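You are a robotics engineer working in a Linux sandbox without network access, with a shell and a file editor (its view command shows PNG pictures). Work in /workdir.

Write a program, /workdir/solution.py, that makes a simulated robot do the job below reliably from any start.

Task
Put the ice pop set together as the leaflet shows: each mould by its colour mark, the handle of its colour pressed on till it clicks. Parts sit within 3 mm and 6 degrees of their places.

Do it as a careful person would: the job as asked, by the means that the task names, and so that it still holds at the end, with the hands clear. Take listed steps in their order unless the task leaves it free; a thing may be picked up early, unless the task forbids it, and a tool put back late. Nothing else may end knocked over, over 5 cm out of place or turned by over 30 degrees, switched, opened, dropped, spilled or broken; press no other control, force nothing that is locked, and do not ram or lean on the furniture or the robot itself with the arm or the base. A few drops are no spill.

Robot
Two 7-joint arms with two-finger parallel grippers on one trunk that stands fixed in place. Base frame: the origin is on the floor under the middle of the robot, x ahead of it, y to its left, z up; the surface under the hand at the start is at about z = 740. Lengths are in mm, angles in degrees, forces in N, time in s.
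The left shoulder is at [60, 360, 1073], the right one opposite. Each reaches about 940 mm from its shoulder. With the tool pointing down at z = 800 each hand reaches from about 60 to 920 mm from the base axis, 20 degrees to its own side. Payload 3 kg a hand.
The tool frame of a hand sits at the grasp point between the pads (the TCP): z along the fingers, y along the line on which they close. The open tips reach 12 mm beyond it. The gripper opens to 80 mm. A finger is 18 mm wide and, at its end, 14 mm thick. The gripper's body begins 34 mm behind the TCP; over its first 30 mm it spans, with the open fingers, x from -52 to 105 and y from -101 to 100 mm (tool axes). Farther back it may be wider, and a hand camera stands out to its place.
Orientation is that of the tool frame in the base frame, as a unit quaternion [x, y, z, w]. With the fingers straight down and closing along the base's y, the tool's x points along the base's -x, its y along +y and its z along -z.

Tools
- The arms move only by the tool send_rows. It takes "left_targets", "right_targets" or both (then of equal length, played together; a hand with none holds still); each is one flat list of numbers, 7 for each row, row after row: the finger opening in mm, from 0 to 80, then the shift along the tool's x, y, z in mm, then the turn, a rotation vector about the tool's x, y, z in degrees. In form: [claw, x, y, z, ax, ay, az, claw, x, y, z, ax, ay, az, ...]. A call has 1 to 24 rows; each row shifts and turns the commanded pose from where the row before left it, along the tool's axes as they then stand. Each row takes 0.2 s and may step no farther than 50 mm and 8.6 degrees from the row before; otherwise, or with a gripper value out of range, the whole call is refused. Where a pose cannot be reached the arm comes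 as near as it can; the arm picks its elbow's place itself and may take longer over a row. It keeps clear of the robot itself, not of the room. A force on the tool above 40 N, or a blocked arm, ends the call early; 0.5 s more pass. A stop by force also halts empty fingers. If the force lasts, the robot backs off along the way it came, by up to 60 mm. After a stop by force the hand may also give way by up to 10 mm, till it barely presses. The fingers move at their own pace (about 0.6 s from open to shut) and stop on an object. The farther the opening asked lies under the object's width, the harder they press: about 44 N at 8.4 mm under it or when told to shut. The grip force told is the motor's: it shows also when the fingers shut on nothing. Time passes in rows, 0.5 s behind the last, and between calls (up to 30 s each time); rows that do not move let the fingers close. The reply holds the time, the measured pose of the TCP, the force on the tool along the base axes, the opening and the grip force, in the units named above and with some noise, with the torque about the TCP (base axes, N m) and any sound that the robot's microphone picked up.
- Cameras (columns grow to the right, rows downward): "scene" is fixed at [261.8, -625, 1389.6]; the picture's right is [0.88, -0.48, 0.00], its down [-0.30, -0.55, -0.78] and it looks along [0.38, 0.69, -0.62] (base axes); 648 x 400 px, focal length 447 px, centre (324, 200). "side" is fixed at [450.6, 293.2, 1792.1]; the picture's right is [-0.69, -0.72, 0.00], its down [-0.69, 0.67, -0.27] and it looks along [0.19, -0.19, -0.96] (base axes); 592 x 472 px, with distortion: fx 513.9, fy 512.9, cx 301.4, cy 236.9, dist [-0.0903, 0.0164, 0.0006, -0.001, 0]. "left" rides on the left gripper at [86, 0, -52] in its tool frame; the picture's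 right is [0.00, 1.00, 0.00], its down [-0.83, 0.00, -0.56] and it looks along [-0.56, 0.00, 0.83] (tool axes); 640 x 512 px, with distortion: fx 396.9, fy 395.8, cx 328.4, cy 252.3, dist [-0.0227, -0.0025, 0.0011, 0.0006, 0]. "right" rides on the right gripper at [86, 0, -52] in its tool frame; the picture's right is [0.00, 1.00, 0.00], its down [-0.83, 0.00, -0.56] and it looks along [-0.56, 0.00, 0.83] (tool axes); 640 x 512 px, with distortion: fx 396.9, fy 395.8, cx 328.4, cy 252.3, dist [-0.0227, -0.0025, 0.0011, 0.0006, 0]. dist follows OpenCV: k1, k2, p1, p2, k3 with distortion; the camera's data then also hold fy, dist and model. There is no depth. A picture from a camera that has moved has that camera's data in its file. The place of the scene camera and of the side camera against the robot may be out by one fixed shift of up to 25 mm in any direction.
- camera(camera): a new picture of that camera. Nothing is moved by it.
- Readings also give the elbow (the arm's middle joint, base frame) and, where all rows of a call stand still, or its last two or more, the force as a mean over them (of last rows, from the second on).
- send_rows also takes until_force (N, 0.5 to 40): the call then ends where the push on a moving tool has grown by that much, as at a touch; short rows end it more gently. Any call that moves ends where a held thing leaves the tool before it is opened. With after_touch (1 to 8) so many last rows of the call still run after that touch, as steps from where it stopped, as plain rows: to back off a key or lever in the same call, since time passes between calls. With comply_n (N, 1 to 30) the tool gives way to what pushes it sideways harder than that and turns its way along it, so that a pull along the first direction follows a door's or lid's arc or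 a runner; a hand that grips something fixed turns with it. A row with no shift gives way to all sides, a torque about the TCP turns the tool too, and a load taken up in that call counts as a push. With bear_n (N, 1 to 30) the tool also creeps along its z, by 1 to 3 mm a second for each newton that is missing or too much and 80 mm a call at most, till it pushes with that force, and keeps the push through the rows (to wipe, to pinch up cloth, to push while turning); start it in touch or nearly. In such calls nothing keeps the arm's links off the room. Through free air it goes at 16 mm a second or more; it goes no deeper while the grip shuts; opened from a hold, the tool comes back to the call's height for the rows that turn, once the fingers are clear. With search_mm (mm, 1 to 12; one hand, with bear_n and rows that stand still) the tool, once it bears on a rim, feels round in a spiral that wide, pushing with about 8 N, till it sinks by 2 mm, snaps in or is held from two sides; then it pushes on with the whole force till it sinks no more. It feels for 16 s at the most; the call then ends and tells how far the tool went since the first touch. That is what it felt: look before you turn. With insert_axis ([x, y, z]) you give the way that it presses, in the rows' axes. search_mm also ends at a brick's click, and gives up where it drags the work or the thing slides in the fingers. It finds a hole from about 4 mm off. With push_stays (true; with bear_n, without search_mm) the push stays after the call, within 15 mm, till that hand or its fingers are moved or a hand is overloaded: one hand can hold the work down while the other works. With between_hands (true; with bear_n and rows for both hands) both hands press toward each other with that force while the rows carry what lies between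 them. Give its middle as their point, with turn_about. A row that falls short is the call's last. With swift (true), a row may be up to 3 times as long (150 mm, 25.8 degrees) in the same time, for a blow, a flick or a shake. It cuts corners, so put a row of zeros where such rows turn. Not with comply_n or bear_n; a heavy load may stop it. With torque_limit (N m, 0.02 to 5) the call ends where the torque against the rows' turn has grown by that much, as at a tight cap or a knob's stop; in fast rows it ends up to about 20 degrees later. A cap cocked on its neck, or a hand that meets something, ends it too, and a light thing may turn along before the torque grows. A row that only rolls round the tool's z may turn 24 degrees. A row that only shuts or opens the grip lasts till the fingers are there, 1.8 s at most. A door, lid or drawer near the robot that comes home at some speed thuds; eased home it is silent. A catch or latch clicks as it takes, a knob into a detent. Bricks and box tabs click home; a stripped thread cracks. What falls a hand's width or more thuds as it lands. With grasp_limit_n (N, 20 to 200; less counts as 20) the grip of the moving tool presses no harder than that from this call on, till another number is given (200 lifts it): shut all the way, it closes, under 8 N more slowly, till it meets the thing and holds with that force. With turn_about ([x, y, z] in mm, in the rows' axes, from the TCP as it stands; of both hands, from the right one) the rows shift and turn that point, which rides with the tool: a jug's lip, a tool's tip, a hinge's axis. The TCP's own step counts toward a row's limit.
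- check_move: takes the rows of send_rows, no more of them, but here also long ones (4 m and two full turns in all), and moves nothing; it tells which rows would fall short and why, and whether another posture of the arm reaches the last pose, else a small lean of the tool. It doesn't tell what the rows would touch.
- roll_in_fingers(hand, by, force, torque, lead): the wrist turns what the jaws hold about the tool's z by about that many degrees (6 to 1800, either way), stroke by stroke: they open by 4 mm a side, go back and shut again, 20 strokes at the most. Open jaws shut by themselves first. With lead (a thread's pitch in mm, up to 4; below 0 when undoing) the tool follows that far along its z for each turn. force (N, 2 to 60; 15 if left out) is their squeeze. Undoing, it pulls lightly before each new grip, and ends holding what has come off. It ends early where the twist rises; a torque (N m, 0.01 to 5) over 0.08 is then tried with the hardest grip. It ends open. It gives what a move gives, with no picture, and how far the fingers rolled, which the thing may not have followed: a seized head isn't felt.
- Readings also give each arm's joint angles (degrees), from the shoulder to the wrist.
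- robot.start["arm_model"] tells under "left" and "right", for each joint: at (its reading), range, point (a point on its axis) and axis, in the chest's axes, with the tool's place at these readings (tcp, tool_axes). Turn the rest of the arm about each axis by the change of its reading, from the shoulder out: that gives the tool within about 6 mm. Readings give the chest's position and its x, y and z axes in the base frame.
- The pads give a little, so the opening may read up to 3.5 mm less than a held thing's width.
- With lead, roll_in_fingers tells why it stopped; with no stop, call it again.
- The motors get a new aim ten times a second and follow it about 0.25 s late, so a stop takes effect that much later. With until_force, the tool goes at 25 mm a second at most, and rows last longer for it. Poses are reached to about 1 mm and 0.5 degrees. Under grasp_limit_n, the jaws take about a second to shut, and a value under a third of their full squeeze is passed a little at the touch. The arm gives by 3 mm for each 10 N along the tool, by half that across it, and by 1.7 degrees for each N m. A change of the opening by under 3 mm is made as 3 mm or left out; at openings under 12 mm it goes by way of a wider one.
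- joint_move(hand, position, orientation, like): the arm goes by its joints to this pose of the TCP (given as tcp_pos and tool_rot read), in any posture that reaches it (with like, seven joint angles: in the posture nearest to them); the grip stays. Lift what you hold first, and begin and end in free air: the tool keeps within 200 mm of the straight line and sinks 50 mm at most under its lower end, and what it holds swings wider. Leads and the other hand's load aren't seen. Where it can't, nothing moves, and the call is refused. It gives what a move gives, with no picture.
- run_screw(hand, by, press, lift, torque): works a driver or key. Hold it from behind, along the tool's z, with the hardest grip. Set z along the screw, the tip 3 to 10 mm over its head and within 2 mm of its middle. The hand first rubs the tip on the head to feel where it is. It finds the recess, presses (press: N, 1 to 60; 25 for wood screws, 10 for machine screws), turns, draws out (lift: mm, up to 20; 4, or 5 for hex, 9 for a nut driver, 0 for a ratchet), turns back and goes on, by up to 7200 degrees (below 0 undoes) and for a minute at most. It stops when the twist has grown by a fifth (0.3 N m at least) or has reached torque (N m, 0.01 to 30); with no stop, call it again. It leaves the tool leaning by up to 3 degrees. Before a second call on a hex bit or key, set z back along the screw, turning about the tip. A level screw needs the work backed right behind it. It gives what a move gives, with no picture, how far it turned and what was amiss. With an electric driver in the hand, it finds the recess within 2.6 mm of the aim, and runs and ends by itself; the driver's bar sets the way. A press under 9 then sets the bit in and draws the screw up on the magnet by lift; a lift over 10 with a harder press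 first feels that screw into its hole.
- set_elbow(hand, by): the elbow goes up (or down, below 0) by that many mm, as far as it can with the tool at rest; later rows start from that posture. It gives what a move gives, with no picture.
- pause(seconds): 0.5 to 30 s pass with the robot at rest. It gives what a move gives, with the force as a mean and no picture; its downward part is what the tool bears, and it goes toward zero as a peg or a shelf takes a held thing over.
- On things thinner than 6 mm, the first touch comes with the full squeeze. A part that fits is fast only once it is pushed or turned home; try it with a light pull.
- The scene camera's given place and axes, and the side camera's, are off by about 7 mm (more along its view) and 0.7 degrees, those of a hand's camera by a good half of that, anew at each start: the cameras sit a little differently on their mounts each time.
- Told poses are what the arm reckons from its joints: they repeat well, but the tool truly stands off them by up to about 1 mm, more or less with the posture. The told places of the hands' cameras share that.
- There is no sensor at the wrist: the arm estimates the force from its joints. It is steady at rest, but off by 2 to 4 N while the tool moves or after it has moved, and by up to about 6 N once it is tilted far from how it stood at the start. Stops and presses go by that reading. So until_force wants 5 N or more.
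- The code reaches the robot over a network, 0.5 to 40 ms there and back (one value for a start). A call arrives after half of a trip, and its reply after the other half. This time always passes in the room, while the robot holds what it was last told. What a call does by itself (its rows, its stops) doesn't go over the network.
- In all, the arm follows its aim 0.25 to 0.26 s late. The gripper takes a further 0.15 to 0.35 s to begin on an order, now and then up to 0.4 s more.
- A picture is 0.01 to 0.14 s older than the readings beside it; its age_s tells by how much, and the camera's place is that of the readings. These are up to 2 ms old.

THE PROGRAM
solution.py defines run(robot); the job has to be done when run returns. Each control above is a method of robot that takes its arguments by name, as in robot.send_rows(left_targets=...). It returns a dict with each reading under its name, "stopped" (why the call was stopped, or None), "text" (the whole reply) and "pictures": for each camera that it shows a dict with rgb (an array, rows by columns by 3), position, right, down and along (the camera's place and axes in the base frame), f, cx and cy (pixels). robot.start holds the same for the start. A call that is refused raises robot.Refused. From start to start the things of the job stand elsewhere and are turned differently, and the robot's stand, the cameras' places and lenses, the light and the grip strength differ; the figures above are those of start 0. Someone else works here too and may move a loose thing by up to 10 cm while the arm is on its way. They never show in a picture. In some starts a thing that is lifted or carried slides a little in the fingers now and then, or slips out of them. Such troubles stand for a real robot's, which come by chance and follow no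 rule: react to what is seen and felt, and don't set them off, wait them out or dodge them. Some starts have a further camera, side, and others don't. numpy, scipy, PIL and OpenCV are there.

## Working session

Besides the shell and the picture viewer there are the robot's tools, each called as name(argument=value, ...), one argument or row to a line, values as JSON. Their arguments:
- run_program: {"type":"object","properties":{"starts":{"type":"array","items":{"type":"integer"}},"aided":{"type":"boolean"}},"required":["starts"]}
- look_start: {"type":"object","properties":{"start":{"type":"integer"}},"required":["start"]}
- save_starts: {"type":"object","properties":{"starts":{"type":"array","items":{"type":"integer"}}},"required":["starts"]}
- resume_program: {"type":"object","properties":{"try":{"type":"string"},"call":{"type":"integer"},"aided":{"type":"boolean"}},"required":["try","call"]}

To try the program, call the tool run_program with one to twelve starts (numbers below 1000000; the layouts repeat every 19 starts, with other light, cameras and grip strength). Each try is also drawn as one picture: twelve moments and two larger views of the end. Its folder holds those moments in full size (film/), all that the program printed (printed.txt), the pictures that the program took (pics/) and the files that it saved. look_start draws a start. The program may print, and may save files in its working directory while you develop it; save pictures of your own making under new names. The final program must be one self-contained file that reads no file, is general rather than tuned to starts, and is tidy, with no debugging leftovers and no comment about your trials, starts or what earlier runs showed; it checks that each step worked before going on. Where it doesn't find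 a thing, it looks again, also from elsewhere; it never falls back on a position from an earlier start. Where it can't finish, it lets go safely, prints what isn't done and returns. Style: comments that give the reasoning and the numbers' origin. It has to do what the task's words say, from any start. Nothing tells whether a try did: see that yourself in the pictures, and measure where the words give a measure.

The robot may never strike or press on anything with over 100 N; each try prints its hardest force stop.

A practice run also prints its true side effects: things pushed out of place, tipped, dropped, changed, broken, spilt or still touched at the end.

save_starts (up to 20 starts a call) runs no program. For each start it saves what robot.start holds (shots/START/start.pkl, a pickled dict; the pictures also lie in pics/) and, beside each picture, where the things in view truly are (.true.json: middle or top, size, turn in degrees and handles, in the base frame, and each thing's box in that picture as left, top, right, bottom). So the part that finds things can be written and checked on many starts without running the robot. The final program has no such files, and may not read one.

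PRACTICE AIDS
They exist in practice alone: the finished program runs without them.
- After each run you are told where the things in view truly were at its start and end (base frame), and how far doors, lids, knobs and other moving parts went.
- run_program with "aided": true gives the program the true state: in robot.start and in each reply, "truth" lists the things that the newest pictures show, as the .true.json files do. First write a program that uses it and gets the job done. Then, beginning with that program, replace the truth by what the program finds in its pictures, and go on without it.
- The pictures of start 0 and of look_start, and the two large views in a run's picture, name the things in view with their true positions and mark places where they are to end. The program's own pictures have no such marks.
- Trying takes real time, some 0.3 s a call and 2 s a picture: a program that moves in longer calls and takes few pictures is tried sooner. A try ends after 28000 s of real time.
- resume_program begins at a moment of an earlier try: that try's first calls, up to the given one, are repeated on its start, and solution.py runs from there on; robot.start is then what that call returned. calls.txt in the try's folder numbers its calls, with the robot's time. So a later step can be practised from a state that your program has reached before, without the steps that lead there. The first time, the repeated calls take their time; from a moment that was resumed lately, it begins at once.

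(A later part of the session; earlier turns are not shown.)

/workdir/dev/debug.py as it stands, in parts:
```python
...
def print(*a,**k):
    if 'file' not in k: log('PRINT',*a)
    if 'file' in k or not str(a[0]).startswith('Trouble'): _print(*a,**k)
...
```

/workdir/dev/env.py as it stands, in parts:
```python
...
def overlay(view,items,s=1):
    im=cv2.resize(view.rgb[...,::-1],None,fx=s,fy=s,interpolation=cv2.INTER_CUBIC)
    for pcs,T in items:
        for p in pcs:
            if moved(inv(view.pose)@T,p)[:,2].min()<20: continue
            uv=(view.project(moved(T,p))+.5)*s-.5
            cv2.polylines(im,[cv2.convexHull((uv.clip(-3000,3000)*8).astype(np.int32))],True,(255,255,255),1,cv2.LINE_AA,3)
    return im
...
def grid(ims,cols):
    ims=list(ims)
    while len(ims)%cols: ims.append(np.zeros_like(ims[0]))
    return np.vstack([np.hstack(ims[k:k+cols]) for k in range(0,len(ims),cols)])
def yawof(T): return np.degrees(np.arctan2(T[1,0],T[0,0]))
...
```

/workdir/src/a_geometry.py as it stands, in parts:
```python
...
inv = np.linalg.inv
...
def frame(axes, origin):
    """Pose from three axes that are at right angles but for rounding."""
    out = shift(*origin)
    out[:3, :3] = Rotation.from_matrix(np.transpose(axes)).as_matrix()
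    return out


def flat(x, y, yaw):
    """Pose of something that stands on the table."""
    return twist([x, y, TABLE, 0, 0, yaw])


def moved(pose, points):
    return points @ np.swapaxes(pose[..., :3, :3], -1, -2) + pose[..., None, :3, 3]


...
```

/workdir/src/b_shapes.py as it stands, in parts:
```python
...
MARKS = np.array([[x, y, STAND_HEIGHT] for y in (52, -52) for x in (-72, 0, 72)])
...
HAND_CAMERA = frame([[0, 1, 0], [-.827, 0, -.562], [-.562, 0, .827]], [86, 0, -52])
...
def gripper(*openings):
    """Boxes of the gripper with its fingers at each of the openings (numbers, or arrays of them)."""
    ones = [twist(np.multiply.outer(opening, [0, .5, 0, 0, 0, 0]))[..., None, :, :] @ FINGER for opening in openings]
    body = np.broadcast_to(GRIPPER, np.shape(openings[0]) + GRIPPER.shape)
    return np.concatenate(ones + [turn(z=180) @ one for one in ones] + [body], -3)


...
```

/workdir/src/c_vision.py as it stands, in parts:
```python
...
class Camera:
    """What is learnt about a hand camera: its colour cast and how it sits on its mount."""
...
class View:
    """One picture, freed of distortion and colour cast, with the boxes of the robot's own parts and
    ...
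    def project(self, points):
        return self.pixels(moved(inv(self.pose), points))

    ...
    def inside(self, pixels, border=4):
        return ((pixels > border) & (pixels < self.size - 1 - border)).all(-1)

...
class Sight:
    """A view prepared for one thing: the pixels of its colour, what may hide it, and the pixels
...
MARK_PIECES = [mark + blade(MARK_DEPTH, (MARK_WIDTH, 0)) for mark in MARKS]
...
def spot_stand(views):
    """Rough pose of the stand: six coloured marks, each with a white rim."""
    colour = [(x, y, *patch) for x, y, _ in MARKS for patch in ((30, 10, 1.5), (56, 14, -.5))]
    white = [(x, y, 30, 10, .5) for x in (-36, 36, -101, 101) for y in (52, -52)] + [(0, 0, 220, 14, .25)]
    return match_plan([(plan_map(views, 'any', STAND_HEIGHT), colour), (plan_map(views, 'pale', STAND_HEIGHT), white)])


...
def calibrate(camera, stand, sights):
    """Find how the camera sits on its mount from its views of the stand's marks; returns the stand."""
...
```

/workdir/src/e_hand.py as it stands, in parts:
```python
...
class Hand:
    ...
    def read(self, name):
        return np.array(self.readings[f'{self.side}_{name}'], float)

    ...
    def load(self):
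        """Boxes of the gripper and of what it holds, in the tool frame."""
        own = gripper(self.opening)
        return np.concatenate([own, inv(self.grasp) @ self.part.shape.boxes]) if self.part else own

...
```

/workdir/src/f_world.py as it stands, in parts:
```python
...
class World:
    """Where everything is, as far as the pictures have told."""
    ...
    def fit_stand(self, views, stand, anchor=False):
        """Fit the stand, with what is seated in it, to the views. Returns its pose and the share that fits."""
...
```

run_program(
  starts=[155,156,157,158,159,160,161,162,163,164,165,166],
)

```text
start 155: the program ran to its end; ended at 807 s after 496 calls; force stops 0; side effects: none; picture: runs/015_start155/film.png
truly, at the start (base frame, mm): ice pop stand middle [664.0, 93.0, 775.0], turned 166.0 degrees; red ice pop mould middle [571.0, 420.0, 758.0], turned -82.0 degrees; orange ice pop mould middle [673.0, 515.0, 758.0], turned -82.0 degrees; yellow ice pop mould middle [582.0, 341.0, 758.0], turned -82.0 degrees; green ice pop mould middle [695.0, 357.0, 758.0], turned -82.0 degrees; blue ice pop mould middle [560.0, 500.0, 758.0], turned -82.0 degrees; purple ice pop mould middle [684.0, 436.0, 758.0], turned -82.0 degrees; red ice pop handle middle [735.0, -360.0, 759.0], turned 111.0 degrees; orange ice pop handle middle [648.0, -294.0, 803.0], turned -87.0 degrees; yellow ice pop handle middle [711.0, -131.0, 803.0], turned -87.0 degrees; green ice pop handle middle [581.0, -245.0, 759.0], turned -56.0 degrees; blue ice pop handle middle [714.0, -211.0, 803.0], turned -87.0 degrees; purple ice pop handle middle [583.0, -97.0, 762.0], turned 124.0 degrees; mould tray middle [628.0, 428.0, 747.0], turned -82.0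 degrees; handle drainer middle [679.0, -212.0, 773.0], turned -87.0 degrees
truly, at the end (base frame, mm): ice pop stand middle [665.0, 93.0, 775.0], turned 166.0 degrees; red ice pop mould middle [728.0, 47.0, 793.0], turned -13.0 degrees; orange ice pop mould middle [658.0, 65.0, 793.0], turned -14.0 degrees; yellow ice pop mould middle [588.0, 82.0, 793.0], turned 166.0 degrees; green ice pop mould middle [742.0, 104.0, 793.0], turned -14.0 degrees; blue ice pop mould middle [672.0, 121.0, 793.0], turned -14.0 degrees; purple ice pop mould middle [603.0, 138.0, 793.0], turned -14.0 degrees; red ice pop handle middle [728.0, 47.0, 829.0], turned -13.0 degrees; orange ice pop handle middle [658.0, 65.0, 829.0], turned -14.0 degrees; yellow ice pop handle middle [588.0, 82.0, 829.0], turned -14.0 degrees; green ice pop handle middle [742.0, 104.0, 829.0], turned 167.0 degrees; blue ice pop handle middle [672.0, 121.0, 829.0], turned -14.0 degrees; purple ice pop handle middle [603.0, 138.0, 829.0], turned -14.0 degrees; mould tray middle [628.0, 428.0, 747.0], turned -82.0 degrees; handle drainer middle [679.0, -212.0, 773.0], turned -87.0 degrees
All moulds are in and all handles clicked on.

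start 156: the program ran to its end; ended at 890 s after 554 calls; force stops 0; side effects: none; picture: runs/015_start156/film.png
truly, at the start (base frame, mm): ice pop stand middle [701.0, 111.0, 775.0], turned 66.0 degrees; red ice pop mould middle [661.0, 418.0, 758.0], turned -101.0 degrees; orange ice pop mould middle [788.0, 475.0, 758.0], turned -101.0 degrees; yellow ice pop mould middle [646.0, 340.0, 758.0], turned -101.0 degrees; green ice pop mould middle [758.0, 318.0, 758.0], turned -101.0 degrees; blue ice pop mould middle [676.0, 497.0, 758.0], turned -101.0 degrees; purple ice pop mould middle [773.0, 397.0, 758.0], turned -101.0 degrees; red ice pop handle middle [736.0, -328.0, 759.0], turned 93.0 degrees; orange ice pop handle middle [673.0, -255.0, 764.0], turned 165.0 degrees; yellow ice pop handle middle [811.0, -109.0, 803.0], turned -101.0 degrees; green ice pop handle middle [728.0, -175.0, 803.0], turned -101.0 degrees; blue ice pop handle middle [796.0, -188.0, 803.0], turned -101.0 degrees; purple ice pop handle middle [667.0, -152.0, 762.0], turned -3.0 degrees; handle drainer middle [762.0, -181.0, 773.0], turned -101.0 degrees; mould tray middle [716.0, 408.0, 747.0], turned -101.0 degrees
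truly, at the end (base frame, mm): ice pop stand middle [702.0, 111.0, 775.0], turned 66.0 degrees; red ice pop mould middle [646.0, 57.0, 793.0], turned -114.0 degrees; orange ice pop mould middle [676.0, 123.0, 793.0], turned -115.0 degrees; yellow ice pop mould middle [705.0, 187.0, 793.0], turned 66.0 degrees; green ice pop mould middle [699.0, 33.0, 793.0], turned 66.0 degrees; blue ice pop mould middle [729.0, 99.0, 793.0], turned 66.0 degrees; purple ice pop mould middle [758.0, 165.0, 793.0], turned 66.0 degrees; red ice pop handle middle [646.0, 57.0, 829.0], turned 65.0 degrees; orange ice pop handle middle [676.0, 123.0, 829.0], turned 65.0 degrees; yellow ice pop handle middle [705.0, 187.0, 829.0], turned -114.0 degrees; green ice pop handle middle [699.0, 33.0, 829.0], turned -114.0 degrees; blue ice pop handle middle [729.0, 99.0, 829.0], turned -115.0 degrees; purple ice pop handle middle [758.0, 165.0, 829.0], turned -115.0 degrees; mould tray middle [716.0, 408.0, 747.0], turned -101.0 degrees
All moulds are in and all handles clicked on.

start 157: the program ran to its end; ended at 861 s after 529 calls; force stops 0; side effects: none; picture: runs/015_start157/film.png
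truly, at the start (base frame, mm): ice pop stand middle [709.0, 100.0, 775.0], turned -151.0 degrees; red ice pop mould middle [629.0, 369.0, 758.0], turned -93.0 degrees; orange ice pop mould middle [748.0, 442.0, 758.0], turned -93.0 degrees; yellow ice pop mould middle [625.0, 289.0, 758.0], turned -93.0 degrees; green ice pop mould middle [738.0, 282.0, 758.0], turned -93.0 degrees; blue ice pop mould middle [634.0, 449.0, 758.0], turned -93.0 degrees; purple ice pop mould middle [743.0, 362.0, 758.0], turned -93.0 degrees; red ice pop handle middle [723.0, -360.0, 762.0], turned -113.0 degrees; orange ice pop handle middle [648.0, -269.0, 759.0], turned -125.0 degrees; yellow ice pop handle middle [787.0, -139.0, 803.0], turned -96.0 degrees; green ice pop handle middle [709.0, -211.0, 803.0], turned -96.0 degrees; blue ice pop handle middle [778.0, -219.0, 803.0], turned -96.0 degrees; purple ice pop handle middle [668.0, -136.0, 759.0], turned -112.0 degrees; handle drainer middle [744.0, -215.0, 773.0], turned -96.0 degrees; mould tray middle [686.0, 366.0, 747.0], turned -93.0 degrees
truly, at the end (base frame, mm): ice pop stand middle [710.0, 100.0, 775.0], turned -151.0 degrees; red ice pop mould middle [786.0, 110.0, 793.0], turned 29.0 degrees; orange ice pop mould middle [724.0, 75.0, 793.0], turned 29.0 degrees; yellow ice pop mould middle [660.0, 40.0, 793.0], turned 30.0 degrees; green ice pop mould middle [759.0, 161.0, 793.0], turned 28.0 degrees; blue ice pop mould middle [696.0, 126.0, 793.0], turned 28.0 degrees; purple ice pop mould middle [634.0, 91.0, 793.0], turned 30.0 degrees; red ice pop handle middle [786.0, 110.0, 829.0], turned -151.0 degrees; orange ice pop handle middle [724.0, 75.0, 829.0], turned 28.0 degrees; yellow ice pop handle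 middle [660.0, 40.0, 829.0], turned -151.0 degrees; green ice pop handle middle [759.0, 161.0, 829.0], turned 29.0 degrees; blue ice pop handle middle [696.0, 126.0, 829.0], turned -151.0 degrees; purple ice pop handle middle [634.0, 91.0, 829.0], turned 29.0 degrees; mould tray middle [686.0, 366.0, 747.0], turned -93.0 degrees
All moulds are in and all handles clicked on.

start 158: the program ran to its end; ended at 846 s after 514 calls; force stops 0; side effects: none; picture: runs/015_start158/film.png
truly, at the start (base frame, mm): ice pop stand middle [691.0, 131.0, 775.0], turned 24.0 degrees; red ice pop mould middle [637.0, 406.0, 758.0], turned -96.0 degrees; orange ice pop mould middle [759.0, 473.0, 758.0], turned -96.0 degrees; yellow ice pop mould middle [629.0, 326.0, 758.0], turned -96.0 degrees; green ice pop mould middle [742.0, 314.0, 758.0], turned -96.0 degrees; blue ice pop mould middle [646.0, 486.0, 758.0], turned -96.0 degrees; purple ice pop mould middle [751.0, 394.0, 758.0], turned -96.0 degrees; red ice pop handle middle [811.0, -385.0, 769.0], turned -74.0 degrees; orange ice pop handle middle [633.0, -259.0, 761.0], turned 45.0 degrees; yellow ice pop handle middle [768.0, -138.0, 803.0], turned -91.0 degrees; green ice pop handle middle [696.0, -216.0, 803.0], turned -91.0 degrees; blue ice pop handle middle [766.0, -218.0, 803.0], turned -91.0 degrees; purple ice pop handle middle [651.0, -85.0, 759.0], turned -81.0 degrees; mould tray middle [694.0, 400.0, 747.0], turned -96.0 degrees; handle drainer middle [731.0, -217.0, 773.0], turned -91.0 degrees
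truly, at the end (base frame, mm): ice pop stand middle [692.0, 131.0, 775.0], turned 24.0 degrees; red ice pop mould middle [615.0, 128.0, 793.0], turned 25.0 degrees; orange ice pop mould middle [680.0, 158.0, 793.0], turned 25.0 degrees; yellow ice pop mould middle [746.0, 187.0, 793.0], turned 24.0 degrees; green ice pop mould middle [638.0, 76.0, 793.0], turned 24.0 degrees; blue ice pop mould middle [704.0, 105.0, 793.0], turned 24.0 degrees; purple ice pop mould middle [769.0, 134.0, 793.0], turned 25.0 degrees; red ice pop handle middle [615.0, 128.0, 829.0], turned 24.0 degrees; orange ice pop handle middle [680.0, 158.0, 829.0], turned 25.0 degrees; yellow ice pop handle middle [746.0, 187.0, 829.0], turned -156.0 degrees; green ice pop handle middle [638.0, 76.0, 829.0], turned -156.0 degrees; blue ice pop handle middle [704.0, 105.0, 829.0], turned -156.0 degrees; purple ice pop handle middle [769.0, 134.0, 829.0], turned 24.0 degrees; mould tray middle [694.0, 400.0, 747.0], turned -96.0 degrees; handle drainer middle [731.0, -217.0, 773.0], turned -91.0 degrees
All moulds are in and all handles clicked on.

start 159: the program ran to its end; ended at 914 s after 571 calls; force stops 0; side effects: none; picture: runs/015_start159/film.png
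truly, at the start (base frame, mm): ice pop stand middle [636.0, 66.0, 775.0], turned 141.0 degrees; red ice pop mould middle [580.0, 354.0, 758.0], turned -82.0 degrees; orange ice pop mould middle [681.0, 449.0, 758.0], turned -82.0 degrees; yellow ice pop mould middle [591.0, 274.0, 758.0], turned -82.0 degrees; green ice pop mould middle [704.0, 290.0, 758.0], turned -82.0 degrees; blue ice pop mould middle [568.0, 433.0, 758.0], turned -82.0 degrees; purple ice pop mould middle [692.0, 370.0, 758.0], turned -82.0 degrees; red ice pop handle middle [732.0, -403.0, 762.0], turned -64.0 degrees; orange ice pop handle middle [615.0, -403.0, 762.0], turned -85.0 degrees; yellow ice pop handle middle [698.0, -136.0, 802.0], turned 67.0 degrees; green ice pop handle middle [581.0, -264.0, 762.0], turned -172.0 degrees; blue ice pop handle middle [713.0, -262.0, 803.0], turned -90.0 degrees; purple ice pop handle middle [643.0, -182.0, 803.0], turned -90.0 degrees; handle drainer middle [678.0, -262.0, 773.0], turned -90.0 degrees; mould tray middle [636.0, 361.0, 747.0], turned -82.0 degrees; pop leaflet middle [905.0, 91.0, 873.0], turned -86.0 degrees
truly, at the end (base frame, mm): ice pop stand middle [637.0, 66.0, 775.0], turned 141.0 degrees; red ice pop mould middle [675.0, -1.0, 793.0], turned -39.0 degrees; orange ice pop mould middle [620.0, 44.0, 793.0], turned 140.0 degrees; yellow ice pop mould middle [564.0, 90.0, 793.0], turned -39.0 degrees; green ice pop mould middle [712.0, 43.0, 793.0], turned 139.0 degrees; blue ice pop mould middle [657.0, 89.0, 793.0], turned -39.0 degrees; purple ice pop mould middle [601.0, 135.0, 793.0], turned -39.0 degrees; red ice pop handle middle [675.0, -1.0, 829.0], turned 141.0 degrees; orange ice pop handle middle [620.0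, 44.0, 829.0], turned -40.0 degrees; yellow ice pop handle middle [564.0, 90.0, 829.0], turned 140.0 degrees; green ice pop handle middle [712.0, 43.0, 829.0], turned 140.0 degrees; blue ice pop handle middle [657.0, 89.0, 829.0], turned -40.0 degrees; purple ice pop handle middle [601.0, 135.0, 829.0], turned -39.0 degrees; mould tray middle [636.0, 361.0, 747.0], turned -82.0 degrees; handle drainer middle [678.0, -262.0, 773.0], turned -90.0 degrees
Trouble: things are not where they were near the red mould.
Trouble: things are not where they were near the red mould.
Trouble: things are not where they were near the red mould.
All moulds are in and all handles clicked on.

start 160: the program ran to its end; ended at 941 s after 580 calls; force stops 0; side effects: none; picture: runs/015_start160/film.png
truly, at the start (base frame, mm): ice pop stand middle [678.0, 137.0, 775.0], turned -137.0 degrees; red ice pop mould middle [599.0, 454.0, 758.0], turned -74.0 degrees; orange ice pop mould middle [686.0, 563.0, 758.0], turned -74.0 degrees; yellow ice pop mould middle [621.0, 377.0, 758.0], turned -74.0 degrees; green ice pop mould middle [730.0, 409.0, 758.0], turned -74.0 degrees; blue ice pop mould middle [576.0, 531.0, 758.0], turned -74.0 degrees; purple ice pop mould middle [708.0, 486.0, 758.0], turned -74.0 degrees; red ice pop handle middle [731.0, -331.0, 759.0], turned 91.0 degrees; orange ice pop handle middle [601.0, -313.0, 759.0], turned -123.0 degrees; yellow ice pop handle middle [740.0, -104.0, 803.0], turned -92.0 degrees; green ice pop handle middle [668.0, -182.0, 803.0], turned -92.0 degrees; blue ice pop handle middle [738.0, -184.0, 803.0], turned -92.0 degrees; purple ice pop handle middle [625.0, -103.0, 764.0], turned 98.0 degrees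; handle drainer middle [703.0, -183.0, 773.0], turned -92.0 degrees; mould tray middle [653.0, 470.0, 747.0], turned -74.0 degrees
truly, at the end (base frame, mm): ice pop stand middle [679.0, 136.0, 775.0], turned -137.0 degrees; red ice pop mould middle [752.0, 164.0, 793.0], turned 43.0 degrees; orange ice pop mould middle [700.0, 115.0, 793.0], turned 44.0 degrees; yellow ice pop mould middle [646.0, 66.0, 793.0], turned 43.0 degrees; green ice pop mould middle [713.0, 207.0, 793.0], turned 43.0 degrees; blue ice pop mould middle [660.0, 158.0, 793.0], turned 43.0 degrees; purple ice pop mould middle [607.0, 108.0, 793.0], turned 44.0 degrees; red ice pop handle middle [752.0, 164.0, 829.0], turned 43.0 degrees; orange ice pop handle middle [700.0, 115.0, 829.0], turned -137.0 degrees; yellow ice pop handle middle [646.0, 66.0, 829.0], turned -137.0 degrees; green ice pop handle middle [713.0, 207.0, 829.0], turned -137.0 degrees; blue ice pop handle middle [660.0, 158.0, 829.0], turned -136.0 degrees; purple ice pop handle middle [607.0, 108.0, 829.0], turned 43.0 degrees; mould tray middle [653.0, 470.0, 747.0], turned -74.0 degrees; handle drainer middle [703.0, -183.0, 773.0], turned -92.0 degrees
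Trouble: the red handle has slid in the right hand.
Trouble: the purple handle slipped out of the left hand.
All moulds are in and all handles clicked on.

start 161: the program ran to its end; ended at 751 s after 469 calls; force stops 0; side effects: none; picture: runs/015_start161/film.png
truly, at the start (base frame, mm): ice pop stand middle [631.0, 107.0, 775.0], turned -155.0 degrees; red ice pop mould middle [658.0, 415.0, 758.0], turned -95.0 degrees; orange ice pop mould middle [778.0, 484.0, 758.0], turned -95.0 degrees; yellow ice pop mould middle [650.0, 335.0, 758.0], turned -95.0 degrees; green ice pop mould middle [764.0, 325.0, 758.0], turned -95.0 degrees; blue ice pop mould middle [665.0, 495.0, 758.0], turned -95.0 degrees; purple ice pop mould middle [771.0, 405.0, 758.0], turned -95.0 degrees; red ice pop handle middle [725.0, -311.0, 803.0], turned -93.0 degrees; orange ice pop handle middle [667.0, -352.0, 803.0], turned -112.0 degrees; yellow ice pop handle middle [732.0, -152.0, 803.0], turned -93.0 degrees; green ice pop handle middle [598.0, -286.0, 758.0], turned 100.0 degrees; blue ice pop handle middle [729.0, -231.0, 803.0], turned -93.0 degrees; purple ice pop handle middle [603.0, -110.0, 762.0], turned 175.0 degrees; handle drainer middle [694.0, -230.0, 773.0], turned -93.0 degrees; pop leaflet middle [908.0, 21.0, 873.0], turned -86.0 degrees; mould tray middle [714.0, 410.0, 747.0], turned -95.0 degrees
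truly, at the end (base frame, mm): ice pop stand middle [631.0, 107.0, 775.0], turned -155.0 degrees; red ice pop mould middle [708.0, 111.0, 793.0], turned 24.0 degrees; orange ice pop mould middle [642.0, 81.0, 793.0], turned 25.0 degrees; yellow ice pop mould middle [576.0, 50.0, 793.0], turned 25.0 degrees; green ice pop mould middle [683.0, 163.0, 793.0], turned 25.0 degrees; blue ice pop mould middle [618.0, 133.0, 793.0], turned 25.0 degrees; purple ice pop mould middle [553.0, 103.0, 793.0], turned 25.0 degrees; red ice pop handle middle [708.0, 111.0, 829.0], turned -156.0 degrees; orange ice pop handle middle [642.0, 81.0, 829.0], turned -155.0 degrees; yellow ice pop handle middle [576.0, 50.0, 829.0], turned -155.0 degrees; green ice pop handle middle [683.0, 163.0, 829.0], turned 24.0 degrees; blue ice pop handle middle [618.0, 133.0, 829.0], turned -155.0 degrees; purple ice pop handle middle [553.0, 103.0, 829.0], turned 25.0 degrees; mould tray middle [714.0, 410.0, 747.0], turned -95.0 degrees; handle drainer middle [695.0, -230.0, 773.0], turned -93.0 degrees
All moulds are in and all handles clicked on.

start 162: the program ran to its end; ended at 806 s after 496 calls; force stops 0; side effects: none; picture: runs/015_start162/film.png
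truly, at the start (base frame, mm): ice pop stand middle [662.0, 85.0, 775.0], turned -166.0 degrees; red ice pop mould middle [599.0, 397.0, 758.0], turned -90.0 degrees; orange ice pop mould middle [713.0, 478.0, 758.0], turned -90.0 degrees; yellow ice pop mould middle [600.0, 317.0, 758.0], turned -90.0 degrees; green ice pop mould middle [714.0, 318.0, 758.0], turned -90.0 degrees; blue ice pop mould middle [599.0, 477.0, 758.0], turned -90.0 degrees; purple ice pop mould middle [713.0, 398.0, 758.0], turned -90.0 degrees; red ice pop handle middle [745.0, -308.0, 803.0], turned -79.0 degrees; orange ice pop handle middle [717.0, -387.0, 759.0], turned -88.0 degrees; yellow ice pop handle middle [713.0, -151.0, 803.0], turned -79.0 degrees; green ice pop handle middle [621.0, -252.0, 759.0], turned -81.0 degrees; blue ice pop handle middle [729.0, -230.0, 803.0], turned -79.0 degrees; purple ice pop handle middle [598.0, -162.0, 759.0], turned -76.0 degrees; handle drainer middle [694.0, -237.0, 773.0], turned -79.0 degrees; mould tray middle [656.0, 398.0, 747.0], turned -90.0 degrees
truly, at the end (base frame, mm): ice pop stand middle [662.0, 85.0, 775.0], turned -166.0 degrees; red ice pop mould middle [738.0, 75.0, 793.0], turned 14.0 degrees; orange ice pop mould middle [669.0, 58.0, 793.0], turned 14.0 degrees; yellow ice pop mould middle [599.0, 40.0, 793.0], turned 15.0 degrees; green ice pop mould middle [725.0, 132.0, 793.0], turned 15.0 degrees; blue ice pop mould middle [654.0, 114.0, 793.0], turned 14.0 degrees; purple ice pop mould middle [585.0, 96.0, 793.0], turned 15.0 degrees; red ice pop handle middle [738.0, 75.0, 829.0], turned -165.0 degrees; orange ice pop handle middle [669.0, 58.0, 829.0], turned -166.0 degrees; yellow ice pop handle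 middle [599.0, 40.0, 829.0], turned -166.0 degrees; green ice pop handle middle [725.0, 132.0, 829.0], turned 14.0 degrees; blue ice pop handle middle [654.0, 114.0, 829.0], turned 14.0 degrees; purple ice pop handle middle [585.0, 96.0, 829.0], turned 14.0 degrees; mould tray middle [656.0, 398.0, 747.0], turned -90.0 degrees; handle drainer middle [695.0, -236.0, 773.0], turned -79.0 degrees
All moulds are in and all handles clicked on.

start 163: the program ran to its end; ended at 208 s after 114 calls; force stops 0; side effects: none; picture: runs/015_start163/film.png
truly, at the start (base frame, mm): ice pop stand middle [695.0, 101.0, 775.0], turned 168.0 degrees; red ice pop mould middle [592.0, 397.0, 758.0], turned -99.0 degrees; orange ice pop mould middle [717.0, 458.0, 758.0], turned -99.0 degrees; yellow ice pop mould middle [579.0, 318.0, 758.0], turned -99.0 degrees; green ice pop mould middle [692.0, 300.0, 758.0], turned -99.0 degrees; blue ice pop mould middle [605.0, 476.0, 758.0], turned -99.0 degrees; purple ice pop mould middle [705.0, 379.0, 758.0], turned -99.0 degrees; red ice pop handle middle [721.0, -278.0, 803.0], turned -99.0 degrees; orange ice pop handle middle [633.0, -331.0, 759.0], turned 50.0 degrees; yellow ice pop handle middle [747.0, -120.0, 803.0], turned -99.0 degrees; green ice pop handle middle [607.0, -179.0, 762.0], turned -38.0 degrees; blue ice pop handle middle [734.0, -199.0, 803.0], turned -99.0 degrees; purple ice pop handle middle [678.0, -108.0, 803.0], turned -99.0 degrees; handle drainer middle [699.0, -193.0, 773.0], turned -99.0 degrees; mould tray middle [648.0, 388.0, 747.0], turned -99.0 degrees
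truly, at the end (base frame, mm): ice pop stand middle [695.0, 101.0, 775.0], turned 168.0 degrees; red ice pop mould middle [592.0, 397.0, 758.0], turned -99.0 degrees; orange ice pop mould middle [717.0, 458.0, 758.0], turned -99.0 degrees; yellow ice pop mould middle [579.0, 318.0, 758.0], turned -99.0 degrees; green ice pop mould middle [692.0, 300.0, 758.0], turned -99.0 degrees; blue ice pop mould middle [605.0, 476.0, 758.0], turned -99.0 degrees; purple ice pop mould middle [705.0, 379.0, 758.0], turned -99.0 degrees; red ice pop handle middle [721.0, -278.0, 803.0], turned -99.0 degrees; orange ice pop handle middle [633.0, -331.0, 759.0], turned 50.0 degrees; yellow ice pop handle middle [747.0, -120.0, 803.0], turned -99.0 degrees; green ice pop handle middle [607.0, -179.0, 762.0], turned -38.0 degrees; blue ice pop handle middle [734.0, -199.0, 803.0], turned -99.0 degrees; purple ice pop handle middle [678.0, -108.0, 803.0], turned -99.0 degrees; mould tray middle [648.0, 388.0, 747.0], turned -99.0 degrees; handle drainer middle [699.0, -193.0, 773.0], turned -99.0 degrees
Trouble: the stand was not found.
Trouble: the stand was not found.
Trouble: the stand was not found.
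Not in place: yellow mould, orange mould, red mould, purple mould, blue mould, green mould, yellow handle, orange handle, red handle, purple handle, blue handle, green handle.

start 164: the program ran to its end; ended at 908 s after 563 calls; force stops 0; side effects: none; picture: runs/015_start164/film.png
truly, at the start (base frame, mm): ice pop stand middle [600.0, 102.0, 775.0], turned 152.0 degrees; red ice pop mould middle [623.0, 406.0, 758.0], turned -102.0 degrees; orange ice pop mould middle [751.0, 461.0, 758.0], turned -102.0 degrees; yellow ice pop mould middle [607.0, 328.0, 758.0], turned -102.0 degrees; green ice pop mould middle [718.0, 304.0, 758.0], turned -102.0 degrees; blue ice pop mould middle [639.0, 484.0, 758.0], turned -102.0 degrees; purple ice pop mould middle [735.0, 383.0, 758.0], turned -102.0 degrees; red ice pop handle middle [696.0, -297.0, 803.0], turned -92.0 degrees; orange ice pop handle middle [632.0, -335.0, 803.0], turned -40.0 degrees; yellow ice pop handle middle [702.0, -137.0, 803.0], turned -92.0 degrees; green ice pop handle middle [581.0, -222.0, 763.0], turned -157.0 degrees; blue ice pop handle middle [699.0, -217.0, 803.0], turned -92.0 degrees; purple ice pop handle middle [586.0, -88.0, 759.0], turned 177.0 degrees; handle drainer middle [664.0, -216.0, 773.0], turned -92.0 degrees; pop leaflet middle [938.0, 0.0, 873.0], turned -88.0 degrees
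truly, at the end (base frame, mm): ice pop stand middle [601.0, 101.0, 775.0], turned 152.0 degrees; red ice pop mould middle [650.0, 43.0, 793.0], turned 152.0 degrees; orange ice pop mould middle [587.0, 76.0, 793.0], turned 152.0 degrees; yellow ice pop mould middle [524.0, 109.0, 793.0], turned 152.0 degrees; green ice pop mould middle [677.0, 93.0, 793.0], turned -28.0 degrees; blue ice pop mould middle [614.0, 126.0, 793.0], turned -28.0 degrees; purple ice pop mould middle [551.0, 160.0, 793.0], turned -28.0 degrees; red ice pop handle middle [650.0, 43.0, 829.0], turned -28.0 degrees; orange ice pop handle middle [587.0, 76.0, 829.0], turned -28.0 degrees; yellow ice pop handle middle [524.0, 109.0, 829.0], turned 152.0 degrees; green ice pop handle middle [677.0, 93.0, 829.0], turned 152.0 degrees; blue ice pop handle middle [614.0, 126.0, 829.0], turned -28.0 degrees; purple ice pop handle middle [551.0, 160.0, 829.0], turned -28.0 degrees; mould tray middle [679.0, 394.0, 747.0], turned -102.0 degrees; handle drainer middle [665.0, -216.0, 773.0], turned -92.0 degrees
Trouble: the yellow handle slipped out of the right hand.
All moulds are in and all handles clicked on.

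start 165: the program ran to its end; ended at 805 s after 488 calls; force stops 0; side effects: none; picture: runs/015_start165/film.png
truly, at the start (base frame, mm): ice pop stand middle [696.0, 120.0, 775.0], turned -22.0 degrees; red ice pop mould middle [606.0, 427.0, 758.0], turned -108.0 degrees; orange ice pop mould middle [739.0, 468.0, 758.0], turned -108.0 degrees; yellow ice pop mould middle [581.0, 351.0, 758.0], turned -108.0 degrees; green ice pop mould middle [689.0, 316.0, 758.0], turned -108.0 degrees; blue ice pop mould middle [631.0, 503.0, 758.0], turned -108.0 degrees; purple ice pop mould middle [714.0, 392.0, 758.0], turned -108.0 degrees; red ice pop handle middle [713.0, -292.0, 803.0], turned -90.0 degrees; orange ice pop handle middle [655.0, -359.0, 762.0], turned 95.0 degrees; yellow ice pop handle middle [713.0, -132.0, 803.0], turned -90.0 degrees; green ice pop handle middle [643.0, -212.0, 803.0], turned -90.0 degrees; blue ice pop handle middle [713.0, -212.0, 803.0], turned -90.0 degrees; purple ice pop handle middle [591.0, -81.0, 759.0], turned -163.0 degrees; handle drainer middle [678.0, -212.0, 773.0], turned -90.0 degrees; mould tray middle [660.0, 410.0, 747.0], turned -108.0 degrees; pop leaflet middle [944.0, 36.0, 873.0], turned -91.0 degrees
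truly, at the end (base frame, mm): ice pop stand middle [697.0, 121.0, 775.0], turned -22.0 degrees; red ice pop mould middle [641.0, 174.0, 793.0], turned -22.0 degrees; orange ice pop mould middle [708.0, 148.0, 793.0], turned -22.0 degrees; yellow ice pop mould middle [774.0, 121.0, 793.0], turned 158.0 degrees; green ice pop mould middle [620.0, 121.0, 793.0], turned 159.0 degrees; blue ice pop mould middle [687.0, 94.0, 793.0], turned 158.0 degrees; purple ice pop mould middle [753.0, 67.0, 793.0], turned 158.0 degrees; red ice pop handle middle [641.0, 174.0, 829.0], turned -22.0 degrees; orange ice pop handle middle [708.0, 148.0, 829.0], turned 159.0 degrees; yellow ice pop handle middle [774.0, 121.0, 829.0], turned -22.0 degrees; green ice pop handle middle [620.0, 121.0, 829.0], turned -22.0 degrees; blue ice pop handle middle [687.0, 94.0, 829.0], turned -22.0 degrees; purple ice pop handle middle [753.0, 67.0, 829.0], turned -21.0 degrees; mould tray middle [660.0, 410.0, 747.0], turned -108.0 degrees; handle drainer middle [678.0, -212.0, 773.0], turned -90.0 degrees
All moulds are in and all handles clicked on.

start 166: the program ran to its end; ended at 766 s after 463 calls; force stops 0; side effects: none; picture: runs/015_start166/film.png
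truly, at the start (base frame, mm): ice pop stand middle [648.0, 13.0, 775.0], turned -17.0 degrees; red ice pop mould middle [608.0, 304.0, 758.0], turned -97.0 degrees; orange ice pop mould middle [730.0, 370.0, 758.0], turned -97.0 degrees; yellow ice pop mould middle [598.0, 224.0, 758.0], turned -97.0 degrees; green ice pop mould middle [711.0, 211.0, 758.0], turned -97.0 degrees; blue ice pop mould middle [617.0, 383.0, 758.0], turned -97.0 degrees; purple ice pop mould middle [721.0, 291.0, 758.0], turned -97.0 degrees; red ice pop handle middle [714.0, -394.0, 803.0], turned 99.0 degrees; orange ice pop handle middle [575.0, -313.0, 759.0], turned -123.0 degrees; yellow ice pop handle middle [711.0, -191.0, 803.0], turned -91.0 degrees; green ice pop handle middle [640.0, -270.0, 803.0], turned -91.0 degrees; blue ice pop handle middle [710.0, -271.0, 803.0], turned -91.0 degrees; purple ice pop handle middle [641.0, -190.0, 803.0], turned -91.0 degrees; handle drainer middle [675.0, -271.0, 773.0], turned -91.0 degrees; mould tray middle [664.0, 297.0, 747.0], turned -97.0 degrees
truly, at the end (base frame, mm): ice pop stand middle [649.0, 14.0, 775.0], turned -17.0 degrees; red ice pop mould middle [587.0, 62.0, 793.0], turned -17.0 degrees; orange ice pop mould middle [657.0, 41.0, 793.0], turned -16.0 degrees; yellow ice pop mould middle [726.0, 20.0, 793.0], turned -17.0 degrees; green ice pop mould middle [571.0, 7.0, 793.0], turned 164.0 degrees; blue ice pop mould middle [640.0, -14.0, 793.0], turned 163.0 degrees; purple ice pop mould middle [709.0, -35.0, 793.0], turned -17.0 degrees; red ice pop handle middle [587.0, 62.0, 829.0], turned 163.0 degrees; orange ice pop handle middle [657.0, 41.0, 829.0], turned -17.0 degrees; yellow ice pop handle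 middle [726.0, 20.0, 829.0], turned -17.0 degrees; green ice pop handle middle [571.0, 7.0, 829.0], turned -17.0 degrees; blue ice pop handle middle [640.0, -14.0, 829.0], turned -17.0 degrees; purple ice pop handle middle [709.0, -35.0, 829.0], turned 163.0 degrees; handle drainer middle [676.0, -271.0, 773.0], turned -91.0 degrees; mould tray middle [664.0, 297.0, 747.0], turned -97.0 degrees
truly, parts that move: freezer door turns from 0 (shut) to 135 (open) degrees: 111 at the start, 111 to 111 on the way, 111 at the end
All moulds are in and all handles clicked on.
```

```bash
cd /workdir; ls runs/015_start163 runs/015_start163/pics | head -80; head -60 runs/015_start163/calls.txt | cut -c1-120
```

```text
runs/015_start163:
calls.txt
film
film.png
pics
printed.txt
solution.py

runs/015_start163/pics:
000_left.json
000_left.png
000_right.json
000_right.png
000_scene.json
000_scene.png
000_side.json
000_side.png
007_left.json
007_left.png
012_left.json
012_left.png
018_left.json
018_left.png
022_left.json
022_left.png
026_left.json
026_left.png
030_left.json
030_left.png
034_left.json
034_left.png
038_left.json
038_left.png
042_left.json
042_left.png
046_left.json
046_left.png
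053_left.json
053_left.png
058_left.json
058_left.png
063_left.json
063_left.png
071_left.json
071_left.png
075_left.json
075_left.png
079_left.json
079_left.png
083_left.json
083_left.png
087_left.json
087_left.png
091_left.json
091_left.png
095_left.json
095_left.png
102_left.json
102_left.png
107_left.json
107_left.png
112_left.json
112_left.png
119_left.json
119_left.png
122_left.json
122_left.png
126_left.json
126_left.png
129_left.json
129_left.png
133_left.json
133_left.png
136_left.json
136_left.png
140_left.json
140_left.png
1 2.4 s joint_move
2 3.1 s send_rows
3 4.7 s joint_move
4 6.4 s joint_move
5 7.1 s send_rows
6 7.1 s camera
7 10.3 s joint_move
8 13.2 s joint_move
9 14.7 s send_rows
10 14.7 s camera
11 18.6 s joint_move
12 20.1 s joint_move
13 21.0 s joint_move
14 21.7 s send_rows
15 21.8 s camera
16 26.1 s joint_move
17 26.8 s send_rows
18 26.9 s camera
19 32.3 s joint_move
20 33.8 s send_rows
21 33.8 s camera
22 38.1 s joint_move
23 38.8 s send_rows
24 38.9 s camera
25 42.8 s joint_move
26 43.5 s send_rows
27 43.6 s camera
28 48.6 s joint_move
29 50.1 s send_rows
30 50.1 s camera
31 54.5 s joint_move
32 55.2 s send_rows
33 55.2 s camera
34 59.8 s joint_move
35 60.6 s send_rows
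36 60.6 s camera
37 64.4 s joint_move
38 65.2 s send_rows
39 67.2 s joint_move
40 69.1 s joint_move
41 69.8 s send_rows
42 69.8 s camera
43 74.5 s joint_move
44 76.6 s joint_move
45 77.3 s send_rows
46 77.3 s camera
47 81.7 s joint_move
48 83.6 s joint_move
49 84.3 s send_rows
50 84.4 s camera
51 88.9 s joint_move
52 90.8 s joint_move
53 92.7 s joint_move
54 94.6 s joint_move
55 95.3 s send_rows
56 95.3 s camera
57 100.2 s joint_move
58 101.0 s send_rows
59 101.0 s camera
60 106.1 s joint_move
```

View /workdir/runs/015_start163/film.png

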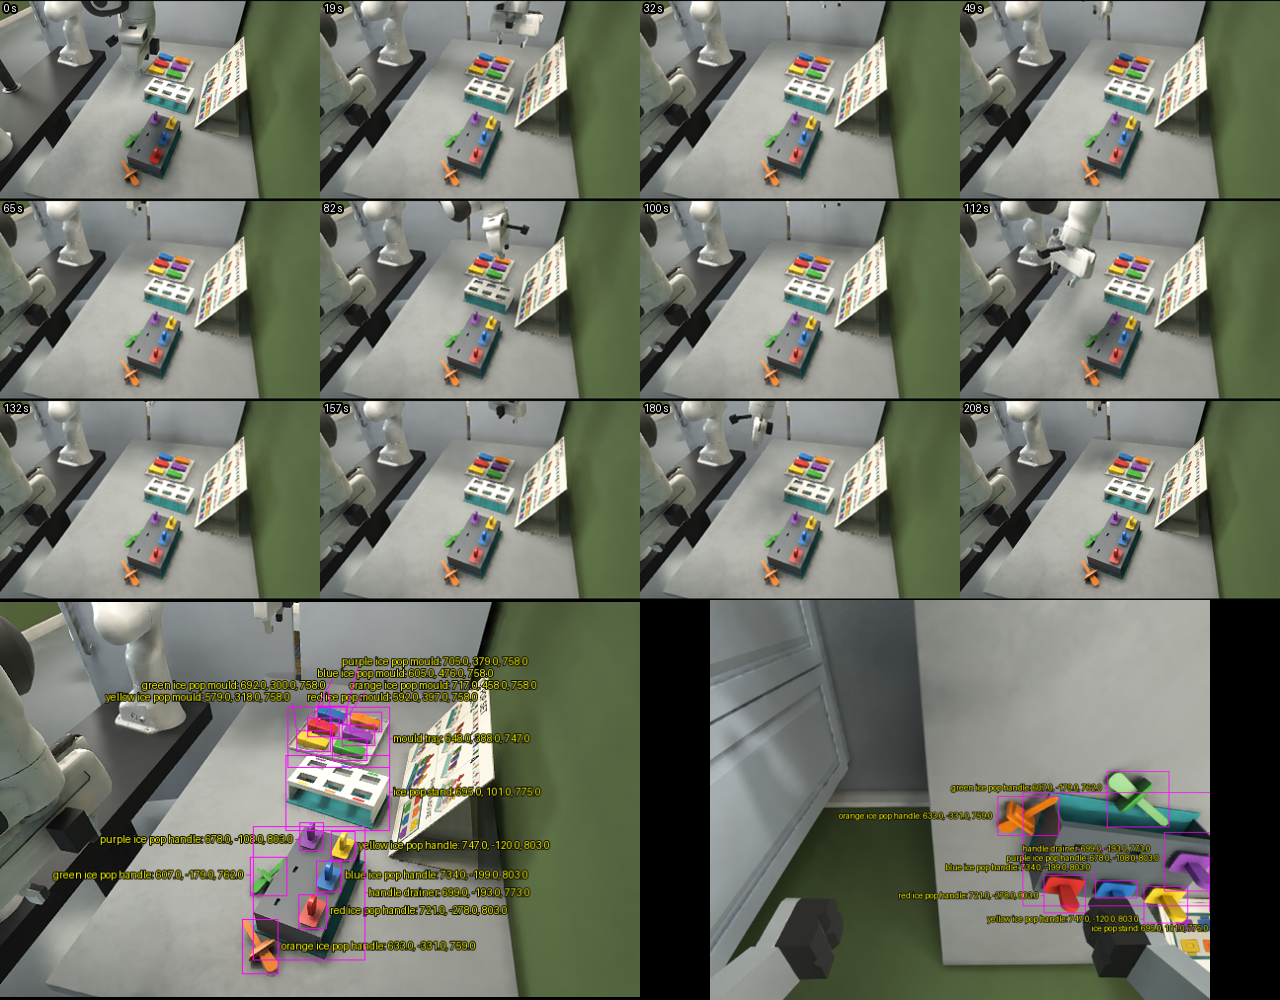

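```bash
cd /workdir && cat runs/015_start163/pics/007_left.json; cat > dev/t40.py <<'E'
exec(open('dev/env.py').read())
def views_of(run,side='left'):
    cam=Camera();V=[]
    for f in sorted(glob.glob(f'runs/{run}/pics/*_{side}.png'),key=lambda f:int(os.path.basename(f).split('_')[0]))[1:]:
        p=json.load(open(f[:-3]+'json'));p['rgb']=cv2.imread(f)[...,::-1].copy()
        told=frame([p['right'],p['down'],p['along']],p['position']);tool=told@inv(HAND_CAMERA)
        v=View(p,cam,tool@gripper(80.)[:6]);v.e={'n':os.path.basename(f)[:3]};v.tool=tool;V.append(v)
    return V,cam
if __name__=='__main__':
    V,cam=views_of('015_start163');w=World();print(cam.gains.round(2).tolist())
    ims=[]
    for v in V[:6]:
        g=spot_stand([v]);s,share=w.fit_stand([v],g);t,sh2=w.fit_stand([v],flat(695,101,168))
        print(v.e['n'],g[:2,3],round(yawof(g)),s[:2,3],round(yawof(s)),'%.2f'%share,'| true guess',t[:2,3],'%.2f'%sh2)
        im=overlay(v,[(MARK_PIECES,s)]);ims.append(im)
    cv2.imwrite('my/s1.png',grid(ims[:4],2))
E
OMP_NUM_THREADS=1 python dev/t40.py
```

```text
{"position": [737.4, 93.1, 1147.6], "right": [-0.9848, 0.1736, 0.0004], "down": [0.1736, 0.9848, 0.0066], "along": [0.0007, 0.0065, -1.0], "f": 396.9, "cx": 328.4, "cy": 252.3, "fy": 395.8, "dist": [-0.0227, -0.0025, 0.0011, 0.0006, 0], "model": "radial", "age_s": 0.079}[0.98, 0.98, 1.05]
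007 [695. 105.] 168 [695.2 104.8] 168 0.32 | true guess [694.7 103.3] 0.42
012 [ 540. -250.] 110 [ 537.4 -254. ] 113 0.05 | true guess [695. 101.] 0.00
018 [687.5 372.5] 80 [688.8 375.4] 81 0.41 | true guess [695. 101.] 0.00
022 [ 825.  -297.5] 116 [ 825.  -297.2] 116 0.05 | true guess [695. 101.] 0.00
026 [675. 475.] 80 [675.4 477.1] 80 0.06 | true guess [695. 101.] 0.00
030 [705.  102.5] 168 [702.7 101.9] 168 0.43 | true guess [702.7 101.9] 0.43
```

View /workdir/my/s1.png

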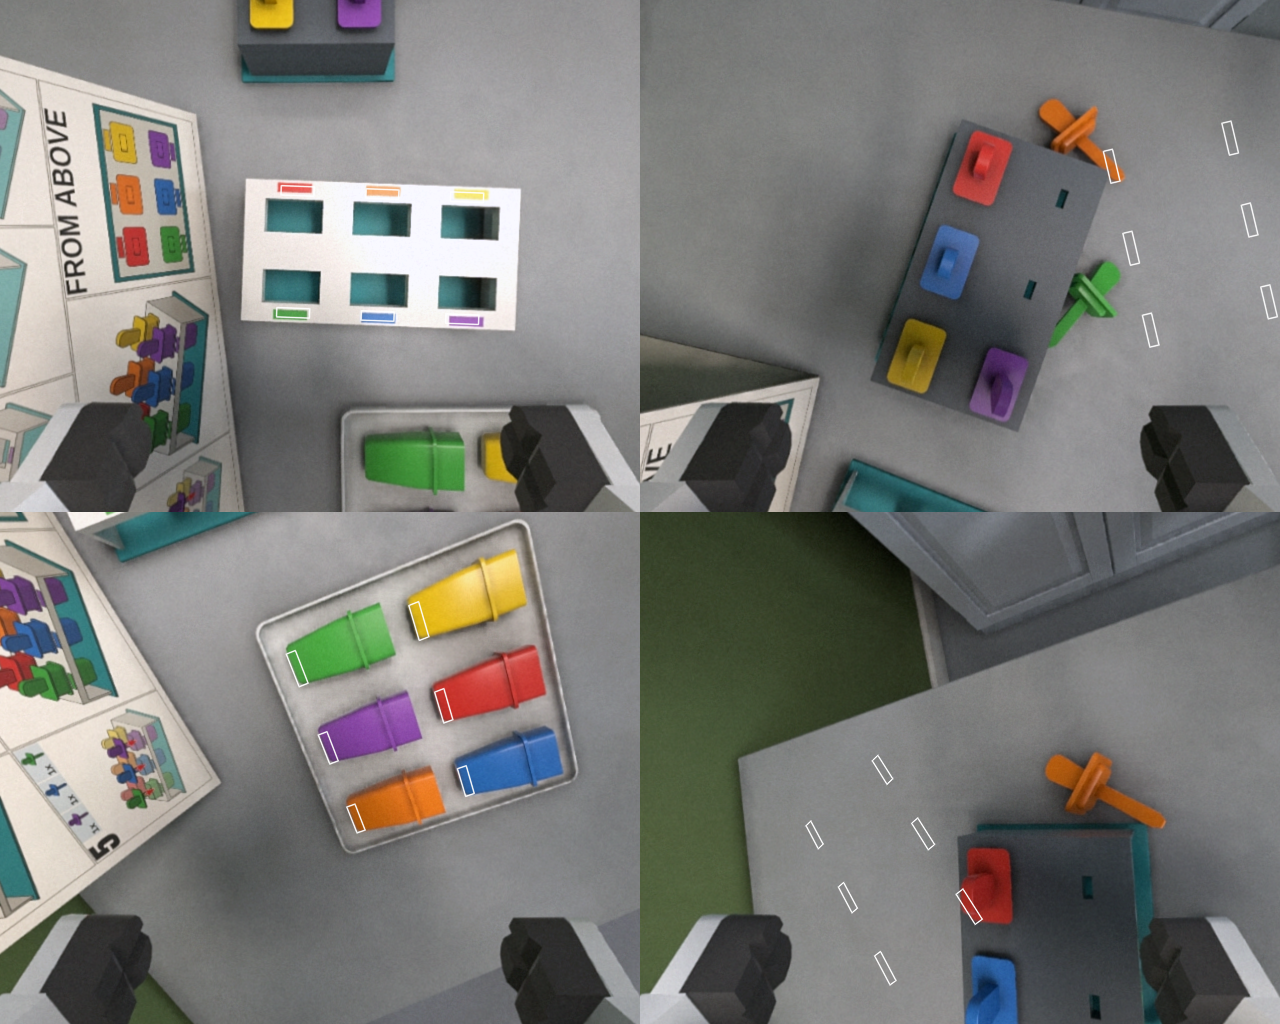

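```bash
cd /workdir && grep -h "camera error" runs/01[0134]_*/log.txt | sed 's/.*error //' | python -c "
import sys,numpy as np
E=np.array([eval(l) for l in sys.stdin]);np.set_printoptions(suppress=True,precision=2);print(len(E),'std',E.std(0),'min',E.min(0),'max',E.max(0));print(np.sort(E[:,2]).round(0))"
cat > dev/t41.py <<'E'
exec(open('dev/t40.py').read().split("if __name__")[0])
V,cam=views_of('015_start163');w=World()
good=[v for v in V if v.inside(v.project(moved(flat(695,101,168),MARKS)),20).all()];print([v.e['n'] for v in good])
S=[Sight(v,'any',v.robot) for v in good[:4]]
st=calibrate(cam,flat(695,104,168),S);print(cam.error.round(2).tolist(),st[:2,3],w.fit_stand(good[:4],st)[1])
E
OMP_NUM_THREADS=1 python dev/t41.py
```

```text
95 std [2.56 2.18 4.11 0.27 0.27 0.21] min [ -6.73  -4.9  -10.19  -0.8   -0.64  -0.65] max [5.66 8.32 7.54 1.02 0.93 0.72]
[-10. -10.  -8.  -8.  -8.  -7.  -7.  -7.  -6.  -6.  -6.  -5.  -5.  -5.
  -5.  -5.  -5.  -5.  -5.  -5.  -5.  -4.  -4.  -4.  -4.  -3.  -3.  -3.
  -3.  -2.  -2.  -2.  -2.  -2.  -2.  -2.  -2.  -1.  -1.  -1.  -1.  -1.
  -1.  -1.  -1.  -1.  -1.  -1.  -1.  -1.  -1.  -0.  -0.  -0.   0.   0.
   0.   1.   1.   1.   1.   1.   1.   1.   2.   2.   2.   2.   2.   2.
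   2.   2.   2.   3.   3.   3.   3.   3.   4.   4.   4.   4.   4.   5.
   5.   5.   5.   5.   5.   6.   6.   6.   6.   8.   8.]
['007', '053', '063', '102', '112']
[0.42, -0.64, 13.38, 0.06, -0.05, -0.31] [695.9 103. ] 0.9562594268476622
```

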